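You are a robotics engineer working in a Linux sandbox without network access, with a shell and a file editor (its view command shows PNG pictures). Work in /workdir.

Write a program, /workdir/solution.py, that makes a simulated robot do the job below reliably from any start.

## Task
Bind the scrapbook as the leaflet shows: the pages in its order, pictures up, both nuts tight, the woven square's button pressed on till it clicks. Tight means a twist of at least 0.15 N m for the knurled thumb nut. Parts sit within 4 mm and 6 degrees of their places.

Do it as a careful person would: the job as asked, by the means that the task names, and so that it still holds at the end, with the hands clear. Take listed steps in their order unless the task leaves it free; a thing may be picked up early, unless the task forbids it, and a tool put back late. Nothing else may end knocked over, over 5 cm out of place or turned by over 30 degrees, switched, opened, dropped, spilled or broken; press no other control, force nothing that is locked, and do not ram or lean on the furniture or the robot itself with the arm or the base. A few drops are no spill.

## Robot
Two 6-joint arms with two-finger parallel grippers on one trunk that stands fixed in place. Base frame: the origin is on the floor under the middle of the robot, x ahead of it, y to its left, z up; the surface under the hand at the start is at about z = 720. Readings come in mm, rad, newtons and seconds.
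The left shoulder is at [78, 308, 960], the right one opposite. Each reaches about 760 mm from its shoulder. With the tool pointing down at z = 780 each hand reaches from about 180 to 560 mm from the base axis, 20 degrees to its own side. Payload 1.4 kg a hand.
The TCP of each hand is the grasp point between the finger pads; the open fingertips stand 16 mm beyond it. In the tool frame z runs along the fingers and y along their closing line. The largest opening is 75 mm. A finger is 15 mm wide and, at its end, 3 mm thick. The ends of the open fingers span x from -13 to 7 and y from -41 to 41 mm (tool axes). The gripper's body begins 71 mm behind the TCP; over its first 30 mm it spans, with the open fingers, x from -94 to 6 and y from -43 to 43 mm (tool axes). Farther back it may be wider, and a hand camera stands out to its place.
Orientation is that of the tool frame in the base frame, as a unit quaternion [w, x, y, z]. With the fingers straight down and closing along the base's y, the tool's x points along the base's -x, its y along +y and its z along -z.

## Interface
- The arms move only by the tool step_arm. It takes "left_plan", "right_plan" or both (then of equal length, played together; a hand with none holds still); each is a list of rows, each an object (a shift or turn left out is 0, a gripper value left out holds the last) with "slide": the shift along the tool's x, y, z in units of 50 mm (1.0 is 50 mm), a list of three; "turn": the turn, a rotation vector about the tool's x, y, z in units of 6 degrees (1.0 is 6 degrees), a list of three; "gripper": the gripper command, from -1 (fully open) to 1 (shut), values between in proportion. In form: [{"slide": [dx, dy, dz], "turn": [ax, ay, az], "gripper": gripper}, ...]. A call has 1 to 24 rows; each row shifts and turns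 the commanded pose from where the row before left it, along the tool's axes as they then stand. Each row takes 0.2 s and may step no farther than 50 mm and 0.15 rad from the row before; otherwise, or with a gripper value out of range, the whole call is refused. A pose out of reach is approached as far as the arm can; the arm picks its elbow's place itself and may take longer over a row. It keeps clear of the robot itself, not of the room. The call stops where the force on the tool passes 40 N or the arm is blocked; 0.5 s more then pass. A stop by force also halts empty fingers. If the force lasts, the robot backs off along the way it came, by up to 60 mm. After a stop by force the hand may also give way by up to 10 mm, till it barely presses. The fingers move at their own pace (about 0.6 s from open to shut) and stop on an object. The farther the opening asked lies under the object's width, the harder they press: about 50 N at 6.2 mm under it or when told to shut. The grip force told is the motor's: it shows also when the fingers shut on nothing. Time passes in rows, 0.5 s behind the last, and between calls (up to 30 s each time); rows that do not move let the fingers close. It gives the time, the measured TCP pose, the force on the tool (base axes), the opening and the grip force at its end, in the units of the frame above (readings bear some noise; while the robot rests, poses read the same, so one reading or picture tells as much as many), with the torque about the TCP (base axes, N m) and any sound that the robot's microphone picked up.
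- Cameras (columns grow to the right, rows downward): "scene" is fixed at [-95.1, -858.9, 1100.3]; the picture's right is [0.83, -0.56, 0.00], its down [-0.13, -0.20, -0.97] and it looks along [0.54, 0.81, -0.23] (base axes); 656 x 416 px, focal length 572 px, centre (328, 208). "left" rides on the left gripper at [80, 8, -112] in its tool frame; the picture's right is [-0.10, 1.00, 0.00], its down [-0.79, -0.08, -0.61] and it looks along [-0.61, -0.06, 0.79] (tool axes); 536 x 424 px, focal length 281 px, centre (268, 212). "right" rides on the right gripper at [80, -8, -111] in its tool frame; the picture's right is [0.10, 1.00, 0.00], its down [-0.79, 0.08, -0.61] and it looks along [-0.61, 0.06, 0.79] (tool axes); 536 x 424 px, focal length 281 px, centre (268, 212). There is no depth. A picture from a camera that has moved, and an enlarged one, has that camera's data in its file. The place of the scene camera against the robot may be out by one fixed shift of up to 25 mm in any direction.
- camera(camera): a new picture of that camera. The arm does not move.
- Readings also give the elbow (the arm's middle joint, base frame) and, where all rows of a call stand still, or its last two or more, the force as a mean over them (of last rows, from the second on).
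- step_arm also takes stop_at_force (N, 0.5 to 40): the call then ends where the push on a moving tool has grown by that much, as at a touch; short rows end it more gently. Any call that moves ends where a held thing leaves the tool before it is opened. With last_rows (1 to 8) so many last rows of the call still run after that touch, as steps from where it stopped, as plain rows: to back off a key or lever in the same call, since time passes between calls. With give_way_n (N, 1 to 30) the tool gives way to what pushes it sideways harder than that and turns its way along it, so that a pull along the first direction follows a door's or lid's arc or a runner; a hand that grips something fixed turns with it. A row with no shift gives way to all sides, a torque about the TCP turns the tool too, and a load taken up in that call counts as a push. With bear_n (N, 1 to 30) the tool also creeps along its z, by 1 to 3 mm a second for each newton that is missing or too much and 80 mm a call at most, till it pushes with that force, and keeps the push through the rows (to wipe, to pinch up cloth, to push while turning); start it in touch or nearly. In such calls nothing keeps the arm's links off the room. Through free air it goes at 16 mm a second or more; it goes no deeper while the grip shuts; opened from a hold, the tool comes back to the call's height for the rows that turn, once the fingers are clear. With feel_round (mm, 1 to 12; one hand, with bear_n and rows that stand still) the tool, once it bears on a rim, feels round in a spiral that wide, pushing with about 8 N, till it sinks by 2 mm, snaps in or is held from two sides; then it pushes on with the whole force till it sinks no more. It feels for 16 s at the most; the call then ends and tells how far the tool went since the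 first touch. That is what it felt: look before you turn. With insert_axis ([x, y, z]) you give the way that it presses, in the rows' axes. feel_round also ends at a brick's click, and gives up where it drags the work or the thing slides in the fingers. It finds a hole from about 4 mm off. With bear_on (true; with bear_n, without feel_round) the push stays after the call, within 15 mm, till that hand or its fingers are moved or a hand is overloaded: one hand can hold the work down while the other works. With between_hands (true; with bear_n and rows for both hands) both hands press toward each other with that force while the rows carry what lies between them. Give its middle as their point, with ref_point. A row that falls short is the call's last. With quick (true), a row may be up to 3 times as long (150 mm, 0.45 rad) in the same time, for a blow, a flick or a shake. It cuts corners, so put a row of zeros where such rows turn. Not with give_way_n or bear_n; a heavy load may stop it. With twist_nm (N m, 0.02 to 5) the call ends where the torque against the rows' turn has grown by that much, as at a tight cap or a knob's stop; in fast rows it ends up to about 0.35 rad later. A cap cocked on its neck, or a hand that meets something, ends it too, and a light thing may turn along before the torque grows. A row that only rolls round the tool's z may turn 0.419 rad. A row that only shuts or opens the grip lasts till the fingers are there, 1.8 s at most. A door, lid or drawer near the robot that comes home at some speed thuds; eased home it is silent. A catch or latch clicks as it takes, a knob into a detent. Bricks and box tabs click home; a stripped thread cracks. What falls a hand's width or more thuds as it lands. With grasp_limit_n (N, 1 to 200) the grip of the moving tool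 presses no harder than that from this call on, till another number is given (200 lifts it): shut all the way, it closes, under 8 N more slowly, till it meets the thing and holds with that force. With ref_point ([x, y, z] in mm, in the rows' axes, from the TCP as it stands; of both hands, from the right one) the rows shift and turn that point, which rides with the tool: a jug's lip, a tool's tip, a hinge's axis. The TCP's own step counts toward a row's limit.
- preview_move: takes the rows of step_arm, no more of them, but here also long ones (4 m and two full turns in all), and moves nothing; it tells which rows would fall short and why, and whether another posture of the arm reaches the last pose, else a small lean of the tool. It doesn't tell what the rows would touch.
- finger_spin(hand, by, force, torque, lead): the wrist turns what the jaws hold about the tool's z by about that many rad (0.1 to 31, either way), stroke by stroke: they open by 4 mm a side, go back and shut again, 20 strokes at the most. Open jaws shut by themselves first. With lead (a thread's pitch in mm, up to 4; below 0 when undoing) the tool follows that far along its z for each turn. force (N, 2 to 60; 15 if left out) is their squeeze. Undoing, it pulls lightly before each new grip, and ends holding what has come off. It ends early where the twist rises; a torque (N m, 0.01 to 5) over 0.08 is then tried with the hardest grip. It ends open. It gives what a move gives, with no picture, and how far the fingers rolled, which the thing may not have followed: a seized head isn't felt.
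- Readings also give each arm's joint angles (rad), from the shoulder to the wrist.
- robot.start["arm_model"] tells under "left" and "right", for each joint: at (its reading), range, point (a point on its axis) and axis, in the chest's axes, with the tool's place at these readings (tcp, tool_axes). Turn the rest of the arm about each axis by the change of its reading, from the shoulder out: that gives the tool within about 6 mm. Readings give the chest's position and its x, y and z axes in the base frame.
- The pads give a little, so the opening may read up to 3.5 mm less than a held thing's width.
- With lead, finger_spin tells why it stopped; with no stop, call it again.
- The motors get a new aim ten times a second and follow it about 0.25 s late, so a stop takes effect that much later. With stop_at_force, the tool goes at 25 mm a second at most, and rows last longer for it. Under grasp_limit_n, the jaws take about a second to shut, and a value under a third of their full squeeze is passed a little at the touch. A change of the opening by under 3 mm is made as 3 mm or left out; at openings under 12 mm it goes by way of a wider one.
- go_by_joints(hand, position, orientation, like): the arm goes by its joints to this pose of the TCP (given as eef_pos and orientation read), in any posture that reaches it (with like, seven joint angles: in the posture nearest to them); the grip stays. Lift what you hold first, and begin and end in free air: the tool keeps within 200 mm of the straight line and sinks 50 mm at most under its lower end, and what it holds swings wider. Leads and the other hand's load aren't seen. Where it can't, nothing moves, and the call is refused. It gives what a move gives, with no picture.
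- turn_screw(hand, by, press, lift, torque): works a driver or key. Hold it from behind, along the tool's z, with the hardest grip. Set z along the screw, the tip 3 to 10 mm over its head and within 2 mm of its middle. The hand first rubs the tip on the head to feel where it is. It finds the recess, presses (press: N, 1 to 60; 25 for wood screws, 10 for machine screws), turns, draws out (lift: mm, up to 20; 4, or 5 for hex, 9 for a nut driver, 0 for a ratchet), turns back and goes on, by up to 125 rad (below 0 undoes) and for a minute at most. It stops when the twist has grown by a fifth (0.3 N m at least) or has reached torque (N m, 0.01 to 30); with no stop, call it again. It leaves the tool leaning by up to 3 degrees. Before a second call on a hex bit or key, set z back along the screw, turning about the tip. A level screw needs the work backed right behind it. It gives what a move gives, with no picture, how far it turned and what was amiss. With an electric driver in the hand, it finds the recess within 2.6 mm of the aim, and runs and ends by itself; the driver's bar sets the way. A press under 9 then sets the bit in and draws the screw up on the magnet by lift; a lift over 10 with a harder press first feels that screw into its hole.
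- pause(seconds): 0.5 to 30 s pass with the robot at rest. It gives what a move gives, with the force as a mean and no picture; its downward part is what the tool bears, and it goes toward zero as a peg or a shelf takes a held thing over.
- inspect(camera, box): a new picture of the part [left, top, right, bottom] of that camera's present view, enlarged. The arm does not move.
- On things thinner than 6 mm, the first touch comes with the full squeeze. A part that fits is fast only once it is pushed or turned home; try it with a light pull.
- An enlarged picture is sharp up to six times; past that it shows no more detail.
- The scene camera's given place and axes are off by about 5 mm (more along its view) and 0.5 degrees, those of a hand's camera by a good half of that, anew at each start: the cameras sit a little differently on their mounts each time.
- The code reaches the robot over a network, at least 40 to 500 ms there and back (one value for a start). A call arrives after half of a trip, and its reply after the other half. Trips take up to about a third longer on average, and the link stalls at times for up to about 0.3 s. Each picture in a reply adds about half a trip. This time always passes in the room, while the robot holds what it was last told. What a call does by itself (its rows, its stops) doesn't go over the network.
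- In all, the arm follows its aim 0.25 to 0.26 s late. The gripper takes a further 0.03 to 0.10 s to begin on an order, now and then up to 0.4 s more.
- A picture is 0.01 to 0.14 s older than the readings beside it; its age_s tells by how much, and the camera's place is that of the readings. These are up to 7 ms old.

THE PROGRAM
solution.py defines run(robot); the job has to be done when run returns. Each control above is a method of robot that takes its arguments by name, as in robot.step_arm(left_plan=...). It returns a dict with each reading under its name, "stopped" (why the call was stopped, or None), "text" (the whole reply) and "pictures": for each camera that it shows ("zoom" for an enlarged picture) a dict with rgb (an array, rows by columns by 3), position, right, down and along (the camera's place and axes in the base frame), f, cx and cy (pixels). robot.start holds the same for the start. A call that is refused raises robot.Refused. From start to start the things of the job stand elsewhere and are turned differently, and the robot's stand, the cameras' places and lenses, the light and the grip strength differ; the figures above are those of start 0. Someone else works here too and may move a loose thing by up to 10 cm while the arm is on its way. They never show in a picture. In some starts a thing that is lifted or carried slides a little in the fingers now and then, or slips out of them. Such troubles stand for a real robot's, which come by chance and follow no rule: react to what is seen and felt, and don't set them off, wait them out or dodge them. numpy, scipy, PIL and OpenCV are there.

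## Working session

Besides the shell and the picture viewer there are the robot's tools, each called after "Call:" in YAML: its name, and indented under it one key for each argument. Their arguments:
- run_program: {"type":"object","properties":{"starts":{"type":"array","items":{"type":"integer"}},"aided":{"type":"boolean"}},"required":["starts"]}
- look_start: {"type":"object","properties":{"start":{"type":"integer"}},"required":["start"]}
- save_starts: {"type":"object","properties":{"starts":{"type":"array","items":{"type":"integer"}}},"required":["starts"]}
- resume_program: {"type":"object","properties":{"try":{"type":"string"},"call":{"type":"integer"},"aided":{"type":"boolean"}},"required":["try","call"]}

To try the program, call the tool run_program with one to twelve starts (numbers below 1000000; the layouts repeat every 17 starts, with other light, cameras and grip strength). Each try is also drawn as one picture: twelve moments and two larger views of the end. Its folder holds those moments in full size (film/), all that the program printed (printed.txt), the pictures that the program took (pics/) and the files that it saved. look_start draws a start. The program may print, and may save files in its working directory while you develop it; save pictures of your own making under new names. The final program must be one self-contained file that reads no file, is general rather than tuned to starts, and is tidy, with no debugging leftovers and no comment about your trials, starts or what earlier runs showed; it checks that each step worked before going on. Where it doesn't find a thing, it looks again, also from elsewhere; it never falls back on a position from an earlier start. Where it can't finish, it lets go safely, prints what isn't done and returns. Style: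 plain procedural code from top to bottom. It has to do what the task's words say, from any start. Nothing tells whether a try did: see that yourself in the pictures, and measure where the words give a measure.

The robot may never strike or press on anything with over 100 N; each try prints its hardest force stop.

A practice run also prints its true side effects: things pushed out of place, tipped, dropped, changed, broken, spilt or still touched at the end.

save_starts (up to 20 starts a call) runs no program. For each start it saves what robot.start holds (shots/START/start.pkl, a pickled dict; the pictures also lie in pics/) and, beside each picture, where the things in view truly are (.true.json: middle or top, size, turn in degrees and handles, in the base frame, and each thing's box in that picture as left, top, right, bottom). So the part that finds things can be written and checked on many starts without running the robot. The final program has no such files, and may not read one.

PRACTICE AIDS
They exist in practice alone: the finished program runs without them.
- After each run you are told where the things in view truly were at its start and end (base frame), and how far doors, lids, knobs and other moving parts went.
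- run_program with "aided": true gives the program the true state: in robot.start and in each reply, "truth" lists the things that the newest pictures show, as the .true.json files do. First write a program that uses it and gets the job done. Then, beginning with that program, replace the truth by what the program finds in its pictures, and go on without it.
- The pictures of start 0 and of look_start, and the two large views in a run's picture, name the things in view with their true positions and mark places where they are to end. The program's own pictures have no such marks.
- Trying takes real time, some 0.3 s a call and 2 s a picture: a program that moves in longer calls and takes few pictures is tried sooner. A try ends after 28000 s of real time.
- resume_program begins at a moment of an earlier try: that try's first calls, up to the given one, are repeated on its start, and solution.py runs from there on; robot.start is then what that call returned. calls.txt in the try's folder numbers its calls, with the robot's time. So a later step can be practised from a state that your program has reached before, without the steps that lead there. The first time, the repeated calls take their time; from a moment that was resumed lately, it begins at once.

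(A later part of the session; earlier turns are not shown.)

```bash
cd /workdir && cat src/s1_core.py src/s2_plan.py
```

```text
"""Binds the scrapbook: pages and spacers, front cover, two nuts, woven square, button.

Lengths are in mm. Poses are 4 x 4 matrices in the base frame unless named otherwise. The book's frame
lies in the middle of the back cover's upper face, with y toward the spine and z up.
"""
from itertools import product
from types import SimpleNamespace

import cv2
import numpy as np
from numpy.linalg import inv, norm
from scipy.optimize import least_squares
from scipy.spatial.transform import Rotation

HANDS = ("left", "right")
OTHER = {"left": "right", "right": "left"}
JOINTS = [0, 1, 3, 4, 5, 6]
DOWN = np.diag([-1.0, 1.0, -1.0, 1.0])
FULL_OPENING = 75.0
FRICTION = np.array([0.005, 0.014, 0.007, 0.005, 0.009, 0.007])  # rad that a moving joint trails its aim
LEVER = np.array([450.0, 450.0, 350.0, 250.0, 200.0, 100.0])  # mm at the tool for a rad at the joint
STIFFNESS = np.array([80.0, 80.0, 80.0, 10.0, 10.0, 10.0])  # N m for a rad between a joint and its aim
STRAIGHT_ELBOW = 0.24
ROW_UNITS = np.repeat([50, np.radians(6)], 3)  # the robot reads rows to a thousandth of these

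world = SimpleNamespace()


# ---------------------------------------------------------------- geometry

def shift(x=0.0, y=0.0, z=0.0):
    pose = np.eye(4)
    pose[:3, 3] = x, y, z
    return pose


def step(vector):
    """The pose of a shift (mm) and a rotation vector (rad)."""
    pose = shift(*vector[:3])
    pose[:3, :3] = cv2.Rodrigues(np.array(vector[3:], float))[0]
    return pose


def turn(x=0.0, y=0.0, z=0.0):
    """The pose of a rotation vector in degrees."""
    return step([0, 0, 0, *np.radians([x, y, z])])


def gap(start, end):
    """The shift and the rotation vector, in base axes, that lead from one pose to another."""
    return np.r_[end[:3, 3] - start[:3, 3], Rotation.from_matrix(end[:3, :3] @ start[:3, :3].T).as_rotvec()]


def moved(pose, vector):
    """A pose after a shift and a turn about its own origin, both in base axes."""
    result = step(vector) @ pose
    result[:3, 3] = pose[:3, 3] + vector[:3]
    return result


def about(pose, pivot, rotation):
    """A pose after a rotation, in base axes, about one of its own points."""
    result = rotation @ pose
    result[:3, 3] += placed(pose, pivot) - placed(result, pivot)
    return result


def placed(pose, points):
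    return np.asarray(points, float) @ pose[:3, :3].T + pose[:3, 3]


def heading(pose):
    return np.degrees(np.arctan2(pose[1, 0], pose[0, 0]))


def level(pose):
    return shift(*pose[:3, 3]) @ turn(z=heading(pose))


# ---------------------------------------------------------------- kinematics

def read_tool(hand):
    w, x, y, z = world.reading[hand + "_orientation"]
    pose = shift(*world.reading[hand + "_eef_pos"])
    pose[:3, :3] = Rotation.from_quat([x, y, z, w]).as_matrix()
    return pose


def read_camera(picture):
    pose = shift(*picture["position"])
    axes = np.column_stack([picture["right"], picture["down"], picture["along"]])
    pose[:3, :3] = Rotation.from_matrix(axes).as_matrix()
    return pose


def make_arm(hand):
    model = world.robot.start["arm_model"][hand]
    chest = np.array(world.robot.start["chest position"])
    axes = np.array(model["axis"])[JOINTS]
    tool = shift(*(chest + model["tcp"]))
    tool[:3, :3] = Rotation.from_matrix(np.array(model["tool_axes"]).T).as_matrix()
    at = np.array(model["at"])[JOINTS]
    return SimpleNamespace(
        at=at, limits=np.array(model["range"])[JOINTS], axes=axes / norm(axes, axis=1)[:, None],
        points=chest + np.array(model["point"])[JOINTS], tool=tool,
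        mount=inv(tool) @ read_camera(world.robot.start["pictures"][hand]),
        base=np.eye(4), offsets=np.zeros(6), give=np.zeros(3), lens=np.eye(4),
        aim=at.copy(), way=np.zeros(6), sag=np.zeros(6), friction=FRICTION.copy(),
        opening=FULL_OPENING, held=None, load=None, grasped=0.0, balance=np.ones(3))


def chain(hand, angles):
    """The tool's pose, and a point and the direction of each joint's axis."""
    arm = world.arms[hand]
    pose, link = arm.base, np.eye(4)
    points, axes = np.empty((6, 3)), np.empty((6, 3))
    for i in range(6):
        points[i] = pose[:3, :3] @ arm.points[i] + pose[:3, 3]
        axes[i] = pose[:3, :3] @ arm.axes[i]
        link[:3, :3] = cv2.Rodrigues(arm.axes[i] * (angles[i] - arm.at[i]))[0]
        link[:3, 3] = arm.points[i] - link[:3, :3] @ arm.points[i]
        pose = pose @ link
    return pose @ arm.tool, points, axes


def tool_at(hand, angles):
    return chain(hand, angles)[0]


def jacobian(hand, angles):
    pose, points, axes = chain(hand, angles)
    return pose, np.vstack([np.cross(axes, pose[:3, 3] - points).T, axes.T])


def solve(hand, pose, seed=None, nearest=False):
    """The joint angles that bring the tool to a pose; out of reach the nearest ones, or None."""
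    arm = world.arms[hand]
    if seed is None:
        toward = placed(pose, [-44, 0, -166]) - arm.points[0]
        seed = [np.arctan2(toward[1], toward[0]) * arm.axes[0, 2], 0.7, 1.6, 0.5, 1.57, 0.0]
    angles, weight = np.array(seed, float), np.array([1, 1, 1, 200, 200, 200.0])
    for _ in range(30):
        now, slope = jacobian(hand, angles)
        error, slope = gap(now, pose) * weight, slope * weight[:, None]
        if norm(error) < 0.02:
            return angles
        change = np.linalg.solve(slope.T @ slope + 20 * np.eye(6), slope.T @ error)
        angles = angles + change * min(1, 0.5 / np.abs(change).max())
        angles[2] = max(angles[2], STRAIGHT_ELBOW + 0.1)
    return angles if nearest else None


def joint_errors(hand, angles):
    """How far the joints truly stand from their readings: fixed offsets, and give under the arm's weight."""
    arm = world.arms[hand]
    pose, points, axes = chain(hand, angles)
    masses = np.array([(points[1] + points[2]) / 2, (points[2] + points[3]) / 2, placed(pose, [-44, 0, -150])])
    moments = [np.cross(masses[i:] - points[i + 1], [0, 0, -0.012]).sum(0) @ axes[i + 1] for i in range(3)]
    return arm.offsets + np.r_[0, arm.give * moments, 0, 0]


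def motor_angles(hand):
    return solve(hand, world.arms[hand].base @ read_tool(hand), np.array(world.reading[hand + "_joint angles"])[JOINTS], True)


def joints(hand):
    """The true joint angles now."""
    angles = motor_angles(hand)
    return angles + joint_errors(hand, angles)


def tool(hand):
    """The true pose of the tool now."""
    return tool_at(hand, joints(hand))


def as_read(hand, angles):
    """The readings at which the joints truly stand at these angles."""
    return angles - joint_errors(hand, angles - joint_errors(hand, angles))


# ---------------------------------------------------------------- moving

def heed(reply):
    """Keeps the readings of a reply, and any sound that it tells of."""
    world.reading = reply
    world.sounds += str(reply.get("heard", ""))


def aim_here(hand):
    """Makes the present pose the commanded one, from which later rows count."""
    reading = world.reading
    world.arms[hand].aim, world.arms[hand].sag = motor_angles(hand), np.zeros(6)
    try:
        heed(world.robot.go_by_joints(hand=hand, position=reading[hand + "_eef_pos"],
                                      orientation=reading[hand + "_orientation"], like=reading[hand + "_joint angles"]))
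    except world.robot.Refused:
        pass


def send(hand, aims, opening=None, **options):
    """Plays motor aims as rows. False if the robot stopped the move."""
    arm = world.arms[hand]
    rows, reached = [], []
    before, told = arm.aim, tool_at(hand, arm.aim)
    for aim in np.clip(aims, arm.limits[:, 0] + 0.015, arm.limits[:, 1] - 0.015):
        size = gap(tool_at(hand, before), tool_at(hand, aim))
        parts = int(max(norm(size[:3]) / 45, norm(size[3:]) / 0.135)) + 1
        for before in np.linspace(before, aim, parts + 1)[1:]:
            row = np.round(gap(np.eye(4), inv(told) @ tool_at(hand, before)) / ROW_UNITS, 3)
            rows.append({"slide": list(row[:3]), "turn": list(row[3:])})
            reached.append(before)
            told = told @ step(row * ROW_UNITS)
    if opening is not None:
        arm.opening = min(opening, FULL_OPENING)
        rows[0]["gripper"] = 1 - 2 * arm.opening / FULL_OPENING
    for first in range(0, len(rows), 24):
        heed(world.robot.step_arm(**{hand + "_plan": rows[first:first + 24]}, **options))
        if world.reading.get("heard"): note("heard", world.reading["heard"])
        if world.reading["stopped"]:
            note("stopped:", world.reading["stopped"])
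            for name in HANDS:
                world.arms[name].aim = motor_angles(name)
            return False
        if any("out of reach" in name for name in world.reading):
            note("out of reach", [v for k, v in world.reading.items() if "out of reach" in k])
            aim_here(hand)
            return False
        arm.aim = reached[first:first + 24][-1]
    return True


def follow(hand, path, force=(0, 0, 0), **options):
    """Runs through true joint angles, bearing with `force` on what the tool meets.

    A moving joint's aim leads it by what friction holds it back.
    """
    arm = world.arms[hand]
    aims, before, arm.way = [], joints(hand), np.zeros(6)
    for angles in path:
        moving = np.abs(angles - before) * LEVER > 0.25
        arm.way = np.where(moving, np.sign(angles - before), arm.way)
        before = np.where(moving, angles, before)
        bearing = np.array(force) @ jacobian(hand, before)[1][:3] / 1000 / STIFFNESS
        aims.append(as_read(hand, before) + arm.sag + arm.way * arm.friction + bearing)
    return send(hand, aims, **options)


def settle(hand, angles, within, rounds=4):
    """Nudges the joints in free air till the tool is within so many mm of their pose, and learns their friction."""
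    arm = world.arms[hand]
    for left in range(rounds, -1, -1):
        now = joints(hand)
        error = np.clip(angles - now, -0.01, 0.01) * np.abs(arm.way)
        arm.friction = np.clip(arm.friction + 0.15 * arm.way * error, 0.4 * FRICTION, 2 * FRICTION)
        arm.sag = np.clip(arm.sag + 0.25 * error, -0.012, 0.012)
        miss = gap(tool_at(hand, now), tool_at(hand, angles))
        if max(norm(miss[:3]), 100 * norm(miss[3:])) < within or not left or not follow(hand, [angles]):
            return


def eased(count):
    """Shares of a way, one a row, that start and end gently."""
    share = np.arange(1, count + 1) / count
    return 0.35 * share + 0.65 * (1 - np.cos(np.pi * share)) / 2


def line(hand, start, pose, pace):
    """Joint angles along the straight way from the angles `start` to a pose, or None."""
    begin = tool_at(hand, start)
    way = gap(begin, pose)
    path = [start]
    for share in eased(int(max(norm(way[:3]), 250 * norm(way[3:])) / pace) + 1):
        path.append(solve(hand, moved(begin, way * share), path[-1]))
        if path[-1] is None:
            return None
    return path[1:]


def glide(hand, pose, pace=12.0, within=None, **options):
    """Moves the tool straight to a pose, by about `pace` mm a row."""
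    path = line(hand, joints(hand), pose, pace)
    if path is None or not follow(hand, path, **options):
        return False
    if within:
        settle(hand, path[-1], within)
    return True


def grip(hand, opening, force=200):
    """Moves the fingers alone and gives the opening that they come to."""
    send(hand, [world.arms[hand].aim] * 3, opening, grasp_limit_n=force)
    return width(hand)


def width(hand):
    return world.reading[hand + "_grip_width"]


# ---------------------------------------------------------------- keeping clear

FINGER = np.array([(x, radius, z, radius) for z, radius, places in (
    (14.3, 1.7, (-1.3, 2, 5.3)), (10, 2.3, (-5, 0, 4.7)), (3, 3, (-11, -4, 4)), (-8, 4.5, (-21, -9, 2)),
    (-24, 7.5, (-35, -17, 0)), (-42, 11, (-51, -27, -4)), (-62, 14, (-68, -46, -26, -6))) for x in places])
PALM = np.array([(x, y, -84, 18) for x in (-84, -58, -32, -6) for y in (-32, 0, 32)]
                + [(-44, 0, z, 33) for z in (-112, -140, -166)] + [(15, 0, -125, 12), (45, 0, -125, 12)])


def hand_spheres(hand, opening):
    """Spheres (x, y, z, radius) that stand for the gripper and its camera, in the tool frame."""
    finger = FINGER + [0, opening / 2, 0, 0]
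    camera = [*placed(world.arms[hand].mount, [0, 0, -12]), 22]
    return np.vstack([finger, finger * [1, -1, 1, 1], PALM, camera])


def arm_spheres(hand, angles, opening=None, load=None):
    """Spheres that stand for an arm and for the points `load` that it carries."""
    pose, points, _ = chain(hand, angles)
    spheres = hand_spheres(hand, world.arms[hand].opening if opening is None else opening)
    if load is not None:
        spheres = np.vstack([spheres, np.c_[load, np.zeros(len(load))]])
    spheres[:, :3] = placed(pose, spheres[:, :3])
    wrist = placed(pose, [-44, 0, -166])
    motor = np.c_[wrist + np.outer([0.6, 1.2], points[4] - wrist), [34, 34]]
    links = np.vstack([np.linspace(points[3], points[2], 7), np.linspace(points[2], points[1], 5)[1:3]])
    return np.vstack([spheres, motor, np.c_[links, np.r_[40, np.full(8, 46)]]])


def put_box(name, pose, low, high):
    """Notes an obstacle that spans low to high in the frame `pose`."""
    low, high = np.array(low, float), np.array(high, float)
    world.boxes[name] = (pose @ shift(*(low + high) / 2), (high - low) / 2)


def box_distances(points, skip=()):
    """How far each point lies from the nearest obstacle."""
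    boxes = [box for name, box in world.boxes.items() if name not in skip]
    poses, halves = np.array([box[0] for box in boxes]), np.array([box[1] for box in boxes])
    beyond = np.abs((points[None] - poses[:, None, :3, 3]) @ poses[:, :3, :3]) - halves[:, None]
    return (norm(np.maximum(beyond, 0), axis=2) + np.minimum(beyond.max(2), 0)).min(0)


def clearance(points):
    """How far each point lies from what stands on the table."""
    return box_distances(points, ("table", "loose things"))


def room(spheres, skip=()):
    return (box_distances(spheres[:, :3], skip) - spheres[:, 3]).min()


def apart(spheres, others):
    """How much farther two arms are apart than they need to be."""
    return (norm(spheres[:, None, :3] - others[None, :, :3], axis=2) - spheres[:, 3:] - others[:, 3]).min() - 18


def spheres_now(hand):
    return arm_spheres(hand, joints(hand), load=world.arms[hand].load)


def ease(hand, angles):
    """1 for a posture well inside the joints' limits and the arm's reach, below 0 for one that won't do."""
    limits, read = world.arms[hand].limits, as_read(hand, angles)
    margin = min((read - limits[:, 0]).min(), (limits[:, 1] - read).min())
    return min(1.0, (margin - 0.05) / 0.15, (read[2] - 0.42) / 0.7)


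def comfort(hand, pose):
    """The ease of the posture for a pose of the tool."""
    angles = solve(hand, pose)
    return -1 if angles is None else ease(hand, angles)


def within_reach(hand, pose, pivot=(0, 0, 0), least=0.25):
    """A pose of the tool, leaned about one of its points as little as the arm's reach asks for."""
    for lean in np.r_[np.arange(0, 3, 0.25), np.arange(3, 20)]:
        leaned = about(pose, pivot, turn(y=-lean))
        if comfort(hand, leaned) > least:
            return leaned
    return pose


def parked(hand):
    side = 1 if hand == "left" else -1
    return solve(hand, shift(270, 400 * side, 990) @ turn(z=25 * side) @ turn(y=-10) @ DOWN)


def legs(hand, stops, pace):
    """Rows of joint angles through the stops, about `pace` mm apart."""
    path = []
    for start, end in zip(stops, stops[1:]):
        size = gap(tool_at(hand, start), tool_at(hand, end))
        length = max(norm(size[:3]), 280 * norm(size[3:]), 0.6 * (np.abs(end - start) * LEVER).max())
        path += [start + (end - start) * share for share in eased(int(length / pace) + 1)]
    return path


def route(hand, goal, others):
    """Stops on a clear way to these joint angles, and by how much it lacks room."""
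    arm, start = world.arms[hand], joints(hand)

    def clear(angles):
        spheres = arm_spheres(hand, angles, load=arm.load)
        return min(room(spheres), apart(spheres, others) + 15)

    def raised(angles, rise, draw):
        change = np.array([0, -rise - draw, 1.6 * draw, rise - 0.6 * draw, 0, 0])
        return np.clip(angles + change, arm.limits[:, 0] + 0.1, arm.limits[:, 1] - 0.1)

    ends = [(tool_at(hand, angles), clear(angles) - 1) for angles in (start, goal)]
    lifts = [(0.12, 0), (0.25, 0), (0.1, 0.25), (0.4, 0), (0.3, 0.3), (0.2, 0.55)]
    ways = [[start, goal]]
    for lift in lifts:
        up, down = raised(start, *lift), raised(goal, *lift)
        ways += [[start, up, goal], [start, down, goal], [start, up, down, goal]]
    ways += [[start, raised(start, *lift), parked(hand), raised(goal, *lift), goal] for lift in lifts]
    best = None
    for stops in ways:
        lack = 0
        for angles in legs(hand, stops, 18):
            here = tool_at(hand, angles)
            need = min([world.margin] + [free + 0.2 * norm(gap(end, here)[:3]) for end, free in ends])
            lack = max(lack, need - clear(angles))
            if best and lack > best[1]:
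                break
        if not best or lack < best[1]:
            best = stops, lack
        if lack <= 0:
            break
    return best


def travel(hand, goal, opening=None, within=None):
    """Takes an arm to these joint angles on a clear way; the other arm makes room if it has to."""
    if goal is None:
        return False
    arm = world.arms[hand]
    make_room(hand, goal)
    if within or arm.load is not None:
        aim_here(hand)
    if opening is not None and opening < arm.opening:
        grip(hand, opening)
    stops, lack = route(hand, goal, spheres_now(OTHER[hand]))
    if lack > 3 and route(hand, goal, arm_spheres(OTHER[hand], parked(OTHER[hand])))[1] < lack - 3:
        park(OTHER[hand])
        stops, lack = route(hand, goal, spheres_now(OTHER[hand]))
    if lack > 0: note("lack", hand, lack)
    if lack > world.margin / 2 or not follow(hand, legs(hand, stops, 36 if arm.load is None else 22)):
        return False
    if opening is not None and opening > arm.opening:
        grip(hand, opening)
    if within:
        settle(hand, goal, within)
    return True


def park(hand):
    if np.abs(joints(hand) - parked(hand)).max() > 0.08:
        stops, _ = route(hand, parked(hand), spheres_now(OTHER[hand]))
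        follow(hand, legs(hand, stops, 36 if world.arms[hand].load is None else 22))


def make_room(hand, angles):
    """Parks the other arm if it stands in the way of this posture."""
    if apart(arm_spheres(hand, angles, load=world.arms[hand].load), spheres_now(OTHER[hand])) < 0:
        park(OTHER[hand])


def viewpoints(hand, target, distances):
    """Postures from which a hand's camera has the target just above its fingertips, each with the camera's pose."""
    arm = world.arms[hand]
    ray = np.array([0, -0.36, 1])
    toward = target - arm.points[0]
    azimuth = np.degrees(np.arctan2(toward[1], toward[0]))
    for yaw, pitch, lean, distance in product((0, -40, 40, -80, 80), (-12, 8, 28), (0, -22, 22, -42, 42), distances):
        pose = turn(z=azimuth) @ turn(x=lean) @ turn(y=-pitch) @ turn(z=yaw) @ DOWN
        pose[:3, 3] = target - placed(pose @ arm.mount, distance * ray / norm(ray))
        angles = solve(hand, pose)
        if angles is not None and ease(hand, angles) > 0.3:
            if room(arm_spheres(hand, angles, FULL_OPENING)) > world.margin:
                yield angles, pose @ arm.mount


def in_sight(camera, points, spheres):
    """The share of the points that a camera has in its picture, not hidden by any of the spheres."""
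    eye, local = camera[:3, 3], placed(inv(camera), points)
    lengths = norm(points - eye, axis=1)
    along = (spheres[:, :3] - eye) @ ((points - eye) / lengths[:, None]).T
    beside = norm(spheres[:, :3] - eye, axis=1, keepdims=True) ** 2 - along ** 2
    hidden = ((beside < spheres[:, 3:] ** 2) & (along > spheres[:, 3:]) & (along < lengths)).any(0)
    return (~hidden & (np.abs(local[:, :2]) < local[:, 2:] * [0.88, 0.69]).all(1)).mean()


def look(hand, points, offset, worker=np.zeros((0, 4))):
    """Brings a hand's camera as near as it can to `offset` from the points, with these in sight.

    It keeps clear of `worker`, the spheres of the other arm at its work.
    """
    views, target = [], (points.min(0) + points.max(0)) / 2
    for angles, camera in viewpoints(hand, target, norm(offset) * np.array([1, 1.25])):
        own = arm_spheres(hand, angles, FULL_OPENING)
        free = apart(own, worker) if len(worker) else np.inf
        if free > 20:
            unseen = 1 - in_sight(camera, points, np.vstack([own[:2 * len(FINGER)], worker]))
            cost = norm(camera[:3, 3] - target - offset) + 60 * (1 - ease(hand, angles)) + 600 * unseen
            views.append((cost + 3 * max(0, 55 - free), angles))
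    return any(travel(hand, angles, FULL_OPENING) for _, angles in sorted(views, key=lambda view: view[0])[:4])
```

```bash
cd /workdir && cat src/s3_vision.py src/s5_parts.py
```

```text
# ---------------------------------------------------------------- pictures

# hue and its tolerance in degrees, and the least saturation
COLOURS = {"teal": (180, 24, 0.3), "wood": (36, 13, 0.2), "brass": (42, 13, 0.45), "thread": (40, 16, 0.3),
           "pink": (322, 35, 0.13), "red": (359, 13, 0.45), "orange": (26, 12, 0.42), "yellow": (49, 13, 0.35),
           "green": (118, 35, 0.25), "purple": (267, 25, 0.25)}


def likeness(rgb, colour):
    """From 0 to 1: how well white-balanced pixels fit a colour of the kit."""
    hue, saturation, value = np.moveaxis(cv2.cvtColor(np.float32(rgb), cv2.COLOR_RGB2HSV), -1, 0)
    lit = np.clip((value - 12) / 15, 0, 1)
    if colour == "grey":
        return lit * np.clip((0.24 - saturation) / 0.1, 0, 1)
    middle, tolerance, least = COLOURS[colour]
    off = np.abs((hue - middle + 180) % 360 - 180)
    return lit * np.clip(3 - 2.5 * off / tolerance, 0, 1) * np.clip(0.5 + (saturation - least) / 0.12, 0, 1)


def white_balance(rgb):
    """Gains that make the room's greys grey."""
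    pixels, gains = rgb[::4, ::4].reshape(-1, 3).astype(float), np.ones(3)
    pixels = pixels[(pixels.min(1) > 40) & (pixels.max(1) < 235)]
    for spread in (0.35, 0.2, 0.12):
        even = pixels * gains
        greys = pixels[np.ptp(even, axis=1) < spread * even.max(1)]
        if len(greys) > 100:
            gains = 1 / np.median(greys / greys.mean(1, keepdims=True), axis=0)
    return gains


def true_camera(hand, read):
    """The true pose of a hand's camera at these joint readings."""
    arm = world.arms[hand]
    return tool_at(hand, read + joint_errors(hand, read)) @ arm.mount @ arm.lens


def take(hand, around=None):
    """A picture of a hand's camera: all that it sees, or enlarged to the points `around`."""
    arm, angles = world.arms[hand], motor_angles(hand)
    if around is None:
        shot = world.robot.camera(camera=hand)["pictures"][hand]
        arm.balance = white_balance(shot["rgb"])
    else:
        whole = world.robot.start["pictures"][hand]
        size = np.array(whole["rgb"].shape[1::-1])
        lens = SimpleNamespace(pose=true_camera(hand, angles), f=whole["f"], centre=[whole["cx"], whole["cy"]])
        pixels = project(lens, around)
        span = size * np.clip((np.ptp(pixels, axis=0) / size).max(), 1 / 5, 1)
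        corner = np.clip((pixels.min(0) + pixels.max(0) - span) / 2, 0, size - span)
        box = [int(edge) for edge in (*corner, *(corner + span))]
        shot = world.robot.inspect(camera=hand, box=box)["pictures"]["zoom"]
    read = solve(hand, arm.base @ read_camera(shot) @ inv(arm.mount), angles, True)
    picture = SimpleNamespace(hand=hand, read=read, pose=true_camera(hand, read), f=shot["f"],
                              centre=[shot["cx"], shot["cy"]], rgb=np.float32(shot["rgb"] * arm.balance))
    picture.open = unhidden(picture)
    return picture


def project(picture, points):
    local = (points - picture.pose[:3, 3]) @ picture.pose[:3, :3]
    return picture.f * local[..., :2] / np.maximum(local[..., 2:], 1) + picture.centre


def on_plane(picture, pixels, height):
    """The points at this height that pixels show."""
    rays = np.c_[(pixels - np.array(picture.centre)) / picture.f, np.ones(len(pixels))] @ picture.pose[:3, :3].T
    return picture.pose[:3, 3] + rays * (height - picture.pose[2, 3]) / np.minimum(rays[:, 2:], -0.05)


def pixels_at(image, places):
    """An image's values at a table of places; nought outside it."""
    places = np.float32(np.clip(places - 0.5, -9, 9999))
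    return cv2.remap(image, places[..., 0], places[..., 1], cv2.INTER_LINEAR)


def unhidden(picture):
    """1 where the robot doesn't hide the view."""
    mask = np.ones(picture.rgb.shape[:2], np.float32)
    for hand in HANDS:
        spheres = arm_spheres(hand, joints(hand), width(hand))
        fingers = spheres[:2 * len(FINGER)].reshape(2, -1, 4)
        for group in [*fingers, *spheres[2 * len(FINGER):, None]]:
            depth = (group[:, :3] - picture.pose[:3, 3]) @ picture.pose[:3, 2]
            if (depth > group[:, 3] + 15).all():
                ring = circle(1, 10) @ picture.pose[:3, :2].T
                rim = project(picture, group[:, None, :3] + group[:, None, 3:] * ring).reshape(-1, 2)
                cv2.fillConvexPoly(mask, cv2.convexHull(np.int32(np.clip(rim, -3e4, 3e4))), 0)
    return mask


# ---------------------------------------------------------------- shapes and their fit to pictures

def circle(radius, count):
    angles = (np.arange(count) + 0.5) * 2 * np.pi / count
    return radius * np.c_[np.cos(angles), np.sin(angles)]


def edge(colour, points, normals, top, bottom, contrast=0.03):
    """Points along the rim of a flat part between two heights, with the directions that lead out of the part."""
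    count = len(points)
    return SimpleNamespace(colour=colour, points=np.c_[points, np.full(count, top)], contrast=contrast,
                           normals=np.c_[normals, np.zeros(count)], depth=top - bottom, radii=None)


def rod(colour, diameter, top, bottom, middle):
    """The two flanks of an upright rod."""
    heights = np.repeat(np.arange(bottom, top, 0.75), 2)
    return SimpleNamespace(colour=colour, points=np.c_[np.tile(middle, (len(heights), 1)), heights], contrast=0.03,
                           radii=np.resize([diameter / 2, -diameter / 2], len(heights)))


def portion(part, keep):
    """Those points of a rim for which keep(x, y) holds."""
    chosen = keep(*part.points[:, :2].T)
    return SimpleNamespace(**{**vars(part), "points": part.points[chosen], "normals": part.normals[chosen]})


def oblong(colour, size, top, bottom, middle=(0, 0), corner=2.0, spacing=3.0):
    points, normals = [], []
    for axis, side in product((0, 1), (-1, 1)):
        reach = size[1 - axis] / 2 - corner
        for along in np.linspace(-reach, reach, int(2 * reach / spacing) + 2):
            points.append(np.roll([side * size[axis] / 2, along], axis) + middle)
            normals.append(np.roll([side, 0], axis))
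    return edge(colour, points, normals, top, bottom)


def disc(colour, diameter, top, bottom, middle=(0, 0), count=48, contrast=0.03):
    """The rim of a disc or, with a diameter below nought, of a hole."""
    return edge(colour, circle(diameter / 2, count) + middle, circle(1, count), top, bottom, contrast)


def outline(part, pose, eye):
    """The points of a part that bound it as seen from `eye`, and the ways across that outline."""
    points, up = placed(pose, part.points), pose[:3, 2]
    if part.radii is not None:
        across = np.cross(points - eye, up) * part.radii[:, None]
        across /= norm(across, axis=1, keepdims=True)
        return points + across * np.abs(part.radii)[:, None], across
    normals = part.normals @ pose[:3, :3].T
    across = np.cross(points - eye, np.cross(up, normals))
    across *= np.sign((across * normals).sum(1, keepdims=True) + 1e-9) / norm(across, axis=1, keepdims=True)
    return points - np.outer(across @ up < 0, up) * part.depth, across


def profiles(part, pose, picture, reach):
    """How clearly a picture shows a part's outline, up to `reach` mm beside each point of it that may be seen.

    Gives the points, the ways across the outline, the offsets along these ways and a table of clearness.
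    """
    points, across = outline(part, pose, picture.pose[:3, 3])
    rays = points - picture.pose[:3, 3]
    pixel = max(np.median(rays @ picture.pose[:3, 2]), 40) / picture.f
    half = int(reach / pixel) + 6
    spots = points[:, None] + across[:, None] * (np.arange(-half, half + 1) * pixel)[:, None]
    along = pixel * np.cross(across, rays / norm(rays, axis=1, keepdims=True))[:, None]
    profile = np.mean([pixels_at(picture.rgb, project(picture, spots + side * along)) for side in (-1.3, 0, 1.3)], axis=0)
    profile = cv2.blur(profile, (2, 1), anchor=(0, 0))[:, :-1]
    seen = pixels_at(picture.open, project(picture, spots))[:, :-1] > 0.9
    slope = norm(np.diff(profile, axis=1), axis=2) / (profile[:, 1:].max(2) + profile[:, :-1].max(2) + 40)
    clear = slope[:, 3:-3] * seen[:, 1:-6] * seen[:, 6:-1]
    if part.colour in COLOURS:
        like = cv2.blur(likeness(profile, part.colour), (3, 1))
        clear *= like[:, 1:-6] * (1 - 0.85 * like[:, 6:-1])
    keep = seen[:, half - 3] & seen[:, half + 2]
    return points[keep], across[keep], np.arange(4 - half, half - 3) * pixel, clear[keep], slope[keep]


def trace(part, pose, picture, reach):
    """For each point of a part's outline: the point, the way across, where along it the outline shows, how clearly."""
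    points, across, offsets, clear, slope = profiles(part, pose, picture, reach)
    pixel = offsets[1] - offsets[0]
    best = (clear * np.exp(-0.5 * (offsets / (reach + 2 * pixel)) ** 2)).argmax(1)
    rows = np.arange(len(best))
    near = slope[rows[:, None], best[:, None] + 3 + np.arange(-2, 3)] ** 2 + 1e-12
    found = offsets[best] + pixel * (near @ np.arange(-2, 3)) / near.sum(1)
    return points, across, found, np.clip(clear[rows, best] / part.contrast, 0, 1)


def line_up(shape, pose, picture, reach):
    """The pose shifted across the view, by up to `reach` mm, to where the whole outline shows best."""
    ray = placed(pose, shape[0].points.mean(0)) - picture.pose[:3, 3]
    steps = np.array(list(product(np.linspace(-reach, reach, 61), repeat=2)))
    shifts = steps[norm(steps, axis=1) <= reach] @ np.linalg.svd(ray[None])[2][1:]
    scores = np.zeros(len(shifts))
    for part in shape:
        _, across, offsets, clear, _ = profiles(part, pose, picture, reach + 1)
        if len(clear):
            pixel = offsets[1] - offsets[0]
            clear = cv2.GaussianBlur(np.float32(clear / (clear + 0.03)), (0, 1), max(0.3, reach / 20) / pixel)
            columns = np.clip(np.rint((across @ shifts.T - offsets[0]) / pixel).astype(int), 0, len(offsets) - 1)
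            scores += np.take_along_axis(clear, columns, 1).sum(0)
    return shift(*shifts[scores.argmax()]) @ pose


def fit(shape, pose, pictures, spread, reach):
    """Fits a shape's pose to its outline in the pictures.

    `spread` tells how far the pose may be off in each of its own six directions (mm, degrees). Gives the pose and
    the share of the outline that bears it out.
    """
    weights = 1 / np.r_[spread[:3], np.radians(spread[3:])] ** 2
    guess = pose
    for reach in np.geomspace(reach, 0.8, 5):
        traces = [trace(part, pose, picture, reach) for part in shape for picture in pictures]
        points, across, found, clear = (np.concatenate(column) for column in zip(*traces))
        slopes = np.c_[across @ pose[:3, :3], np.cross(points - pose[:3, 3], across) @ pose[:3, :3]]
        away, change = gap(np.eye(4), inv(guess) @ pose), np.zeros(6)
        for scale in np.geomspace(reach, reach / 4, 5):
            trust = 4 * clear / (1 + ((found - slopes @ change) / scale) ** 2) ** 2
            change = np.linalg.solve(slopes.T * trust @ slopes + np.diag(weights),
                                     slopes.T * trust @ found - weights * away)
        pose = pose @ step(change)
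    return pose, ((clear > 0.3) & (np.abs(found - slopes @ change) < 0.6)).sum() / (len(found) + 15)


def grid(origin, xs, ys, yaws=(0,), pose=np.eye(4)):
    """Poses of a part that stands like `pose`, shifted and turned in the frame `origin`."""
    turned = np.array([turn(z=yaw) @ pose for yaw in yaws])
    poses = np.tile(turned, (len(xs) * len(ys), 1, 1))
    poses[:, :2, 3] += np.repeat(list(product(xs, ys)), len(yaws), axis=0)
    return origin @ poses


def scan(shape, poses, picture, inset=1.5):
    """From 0 to 1 for each pose: how well the picture shows the shape there."""
    rgb, shape = cv2.blur(picture.rgb, (2, 2)), [part for part in shape if part.colour]
    colours = {part.colour for part in shape}
    layers = {colour: np.dstack([rgb, likeness(rgb, colour)]) for colour in colours}
    scores = np.zeros(len(poses))
    middles = project(picture, placed(np.eye(4), poses[:, :3, :3] @ shape[0].points.mean(0) + poses[:, :3, 3]))
    in_view = np.flatnonzero((np.abs(middles - np.array(rgb.shape[1::-1]) / 2) < np.array(rgb.shape[1::-1]) / 2 + 30).all(1))
    for chosen in np.array_split(in_view, len(in_view) // 20000 + 1) if len(in_view) else []:
        total, seen, count = 0, 0, 0
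        for part in shape:
            every = slice(None, None, max(1, len(part.points) // 20))
            points, normals = part.points[every], inset * part.normals[every]
            places = [project(picture, spots @ poses[chosen, :3, :3].swapaxes(1, 2) + poses[chosen, None, :3, 3])
                      for spots in (points - normals, points + normals, points + normals - [0, 0, part.depth])]
            inner, *outers = (pixels_at(layers[part.colour], spots) for spots in places)
            contrast = np.max([np.clip(12 * norm(inner[..., :3] - outer[..., :3], axis=2)
                                       / (inner[..., :3].max(2) + outer[..., :3].max(2) + 40), 0, 1)
                               * (1 - 0.7 * outer[..., 3] * (part.colour != "grey")) for outer in outers], axis=0)
            visible = pixels_at(picture.open, places[0]) * pixels_at(picture.open, places[1])
            total, seen, count = total + (inner[..., 3] * contrast * visible).sum(1), seen + visible.sum(1), count + len(points)
        scores[chosen] = total / np.maximum(seen, 0.75 * count)
    return scores


def peaks(poses, scores, least, spacing=12):
    """The best poses that lie apart from each other, with their scores."""
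    found = []
    for index in np.argsort(-scores)[:np.count_nonzero(scores > least)]:
        if all(norm(poses[index, :3, 3] - pose[:3, 3]) > spacing for pose, _ in found):
            found.append((poses[index], scores[index]))
    return found

# ---------------------------------------------------------------- the parts and where to look for them

# A part's frame lies on its underside, midway between its holes or in its middle, with the book's axes once bound.
PAGES = ("red", "orange", "yellow", "green", "purple")
FORE_EDGE = -114.4
UPRIGHT = turn(z=90) @ turn(x=-90)  # how pages stand in the rack: holes down, picture toward the robot


def holes(colour, top):
    return [disc(colour, -6.6, top, 0, hole, 24) for hole in HOLES]


def page_shape(colour):
    tab = 36 - 18 * PAGES.index(colour)
    block = oblong(colour, (66.2, 79.7), 2, 5, (0, -64))
    block.normals *= -1
    return [portion(oblong(colour, (90, 125.1), 2, 0, (0, FORE_EDGE + 62.55)),
                    lambda x, y: (y > FORE_EDGE + 1) | (abs(x - tab) > 10)),
            portion(oblong(colour, (16, 18), 2, 0, (tab, FORE_EDGE - 9), 3, 2), lambda x, y: y < FORE_EDGE - 1),
            block, *holes(colour, 2)]


SHAPES = {
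    **{colour: page_shape(colour) for colour in PAGES},
    "cover": [oblong("teal", (96, 133), 3, 0, (0, -SPINE[1, 3])), *holes("teal", 3)],
    "spacer": [oblong("grey", (90, 16), 3, 0, spacing=2), oblong(None, (90, 16), 3, 3, spacing=2),
               *(disc("grey", -6.6, 3, 3, hole, 32) for hole in HOLES)],
    "nut": [disc("brass", 25, 12, 3, count=20), disc("brass", -5.4, 12, 12, count=12),
            disc(None, 25, 12, 3), disc(None, 25, 12, 12), disc(None, -5.4, 12, 12, count=40)],
    "square": [oblong("pink", (10.4, 10.4), 3, 3, (10.4 * i, 10.4 * j), 1.5, 4)
               for i, j in product(range(-2, 3), repeat=2) if (i + j) % 2 == 0 and (i or j)],
    "button": [disc("wood", 24.4, 9.1, 0), disc(None, 24.4, 9.1, 9.1, count=24)]}
ROUND = ("nut", "button")
TABLE_SPOTS = ((-105, -30), (105, -50), (-105, 130), (110, 130), (-100, 290), (150, 290), (260, 300), (0, -125), (-180, -130))


def points_of(shape):
    return np.vstack([part.points for part in shape])


def around(shape, pose, border=8.0):
    """The corners of a box round a shape."""
    points = points_of(shape)
    return placed(pose, list(product(*zip(points.min(0) - border, points.max(0) + border))))


def find_in_rack(kind):
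    """The pose of a page or of the front cover in the rack, or None."""
    shape = [portion(part, lambda x, y: y < -90) for part in SHAPES[kind][:2]] if kind in PAGES else SHAPES[kind][:1]
    poses = grid(world.book @ shift(z=-1), np.arange(-140, 150, 1.5), np.arange(-245, -204, 2), pose=UPRIGHT)
    views = [(-10, (-150, 0, 230)), (60, (-150, 0, 230)), (-80, (-150, 0, 230)), (0, (-110, -90, 230))]
    for x, offset in views if kind in PAGES else [(110, (-220, 0, 150)), *views]:
        if not look("right", placed(world.book, [[x, -270, 110], [x, -180, 110]]), np.array(offset)):
            continue
        for pose, score in peaks(poses, scan(shape, poses, take("right")), 0.4)[:2]:
            close = take("right", around(shape, pose))
            pose, share = fit(shape, pose, [close], (5, 1.5, 5, 2, 2, 1), 4)
            note(kind, "score %.2f share %.2f" % (score, share), (inv(world.book) @ pose)[:3, 3])
            if share > 0.45:
                return pose
    return None


def look_down(x, y):
    """Brings a camera over a spot of the table, given in the book's frame. Gives its hand, or None."""
    ring = placed(world.book @ shift(x, y), np.c_[circle(50, 8), np.zeros(8)])
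    hands = sorted(HANDS, key=lambda hand: norm(world.arms[hand].points[1] - ring.mean(0)))
    return next((hand for hand in hands if look(hand, ring, np.array([-40, 0, 260]))), None)


def find_lying(kind, poses, spots, least):
    """The pose of a part that lies level in one of the poses, looked for over these spots; or None."""
    shape = SHAPES[kind]
    for spot in spots:
        hand = look_down(*spot)
        if hand is None:
            continue
        for pose, score in peaks(poses, scan(shape, poses, take(hand)), 0.5)[:4]:
            close = take(hand, around(shape, pose, 15))
            pose, share = fit(shape, line_up(shape, pose, close, 5), [close], (5, 5, 1.5, 0.5, 0.5, 5), 2)
            note(kind, "score %.2f share %.2f" % (score, share), gap(world.book, pose) * [1, 1, 1, 57, 57, 57])
            if share > least:
                return level(pose)
    return None


def likeliest_first(spots):
    """Spots to look at: where a part was lost, that spot and then the nearest."""
    if world.astray is None:
        return spots
    lost = placed(inv(world.book), world.astray)[:2]
    return [lost, *sorted(spots, key=lambda spot: norm(spot - lost))]


def find_loose(kind):
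    """The pose of a nut or of the button on the table or, once it was lost, also on the book or the rack; or None."""
    poses = [grid(world.book @ shift(z=-BOOK_HEIGHT), np.arange(-270, 350, 2), np.arange(-270, 370, 2))]
    if world.astray is not None:
        poses += [grid(world.book @ shift(z=world.stack + 1), np.arange(-44, 45, 2), np.arange(-62, 63, 2)), on_peg(8)[None],
                  grid(world.book @ shift(0, -225, RACK_TOP), np.arange(-116, 125, 2), np.arange(-54, 55, 2))]
    poses = np.vstack(poses)
    poses = poses[clearance(poses[:, :3, 3] + [0, 0, 10]) > 6]
    return find_lying(kind, poses, likeliest_first(TABLE_SPOTS), 0.73 if kind == "nut" else 0.63)
```

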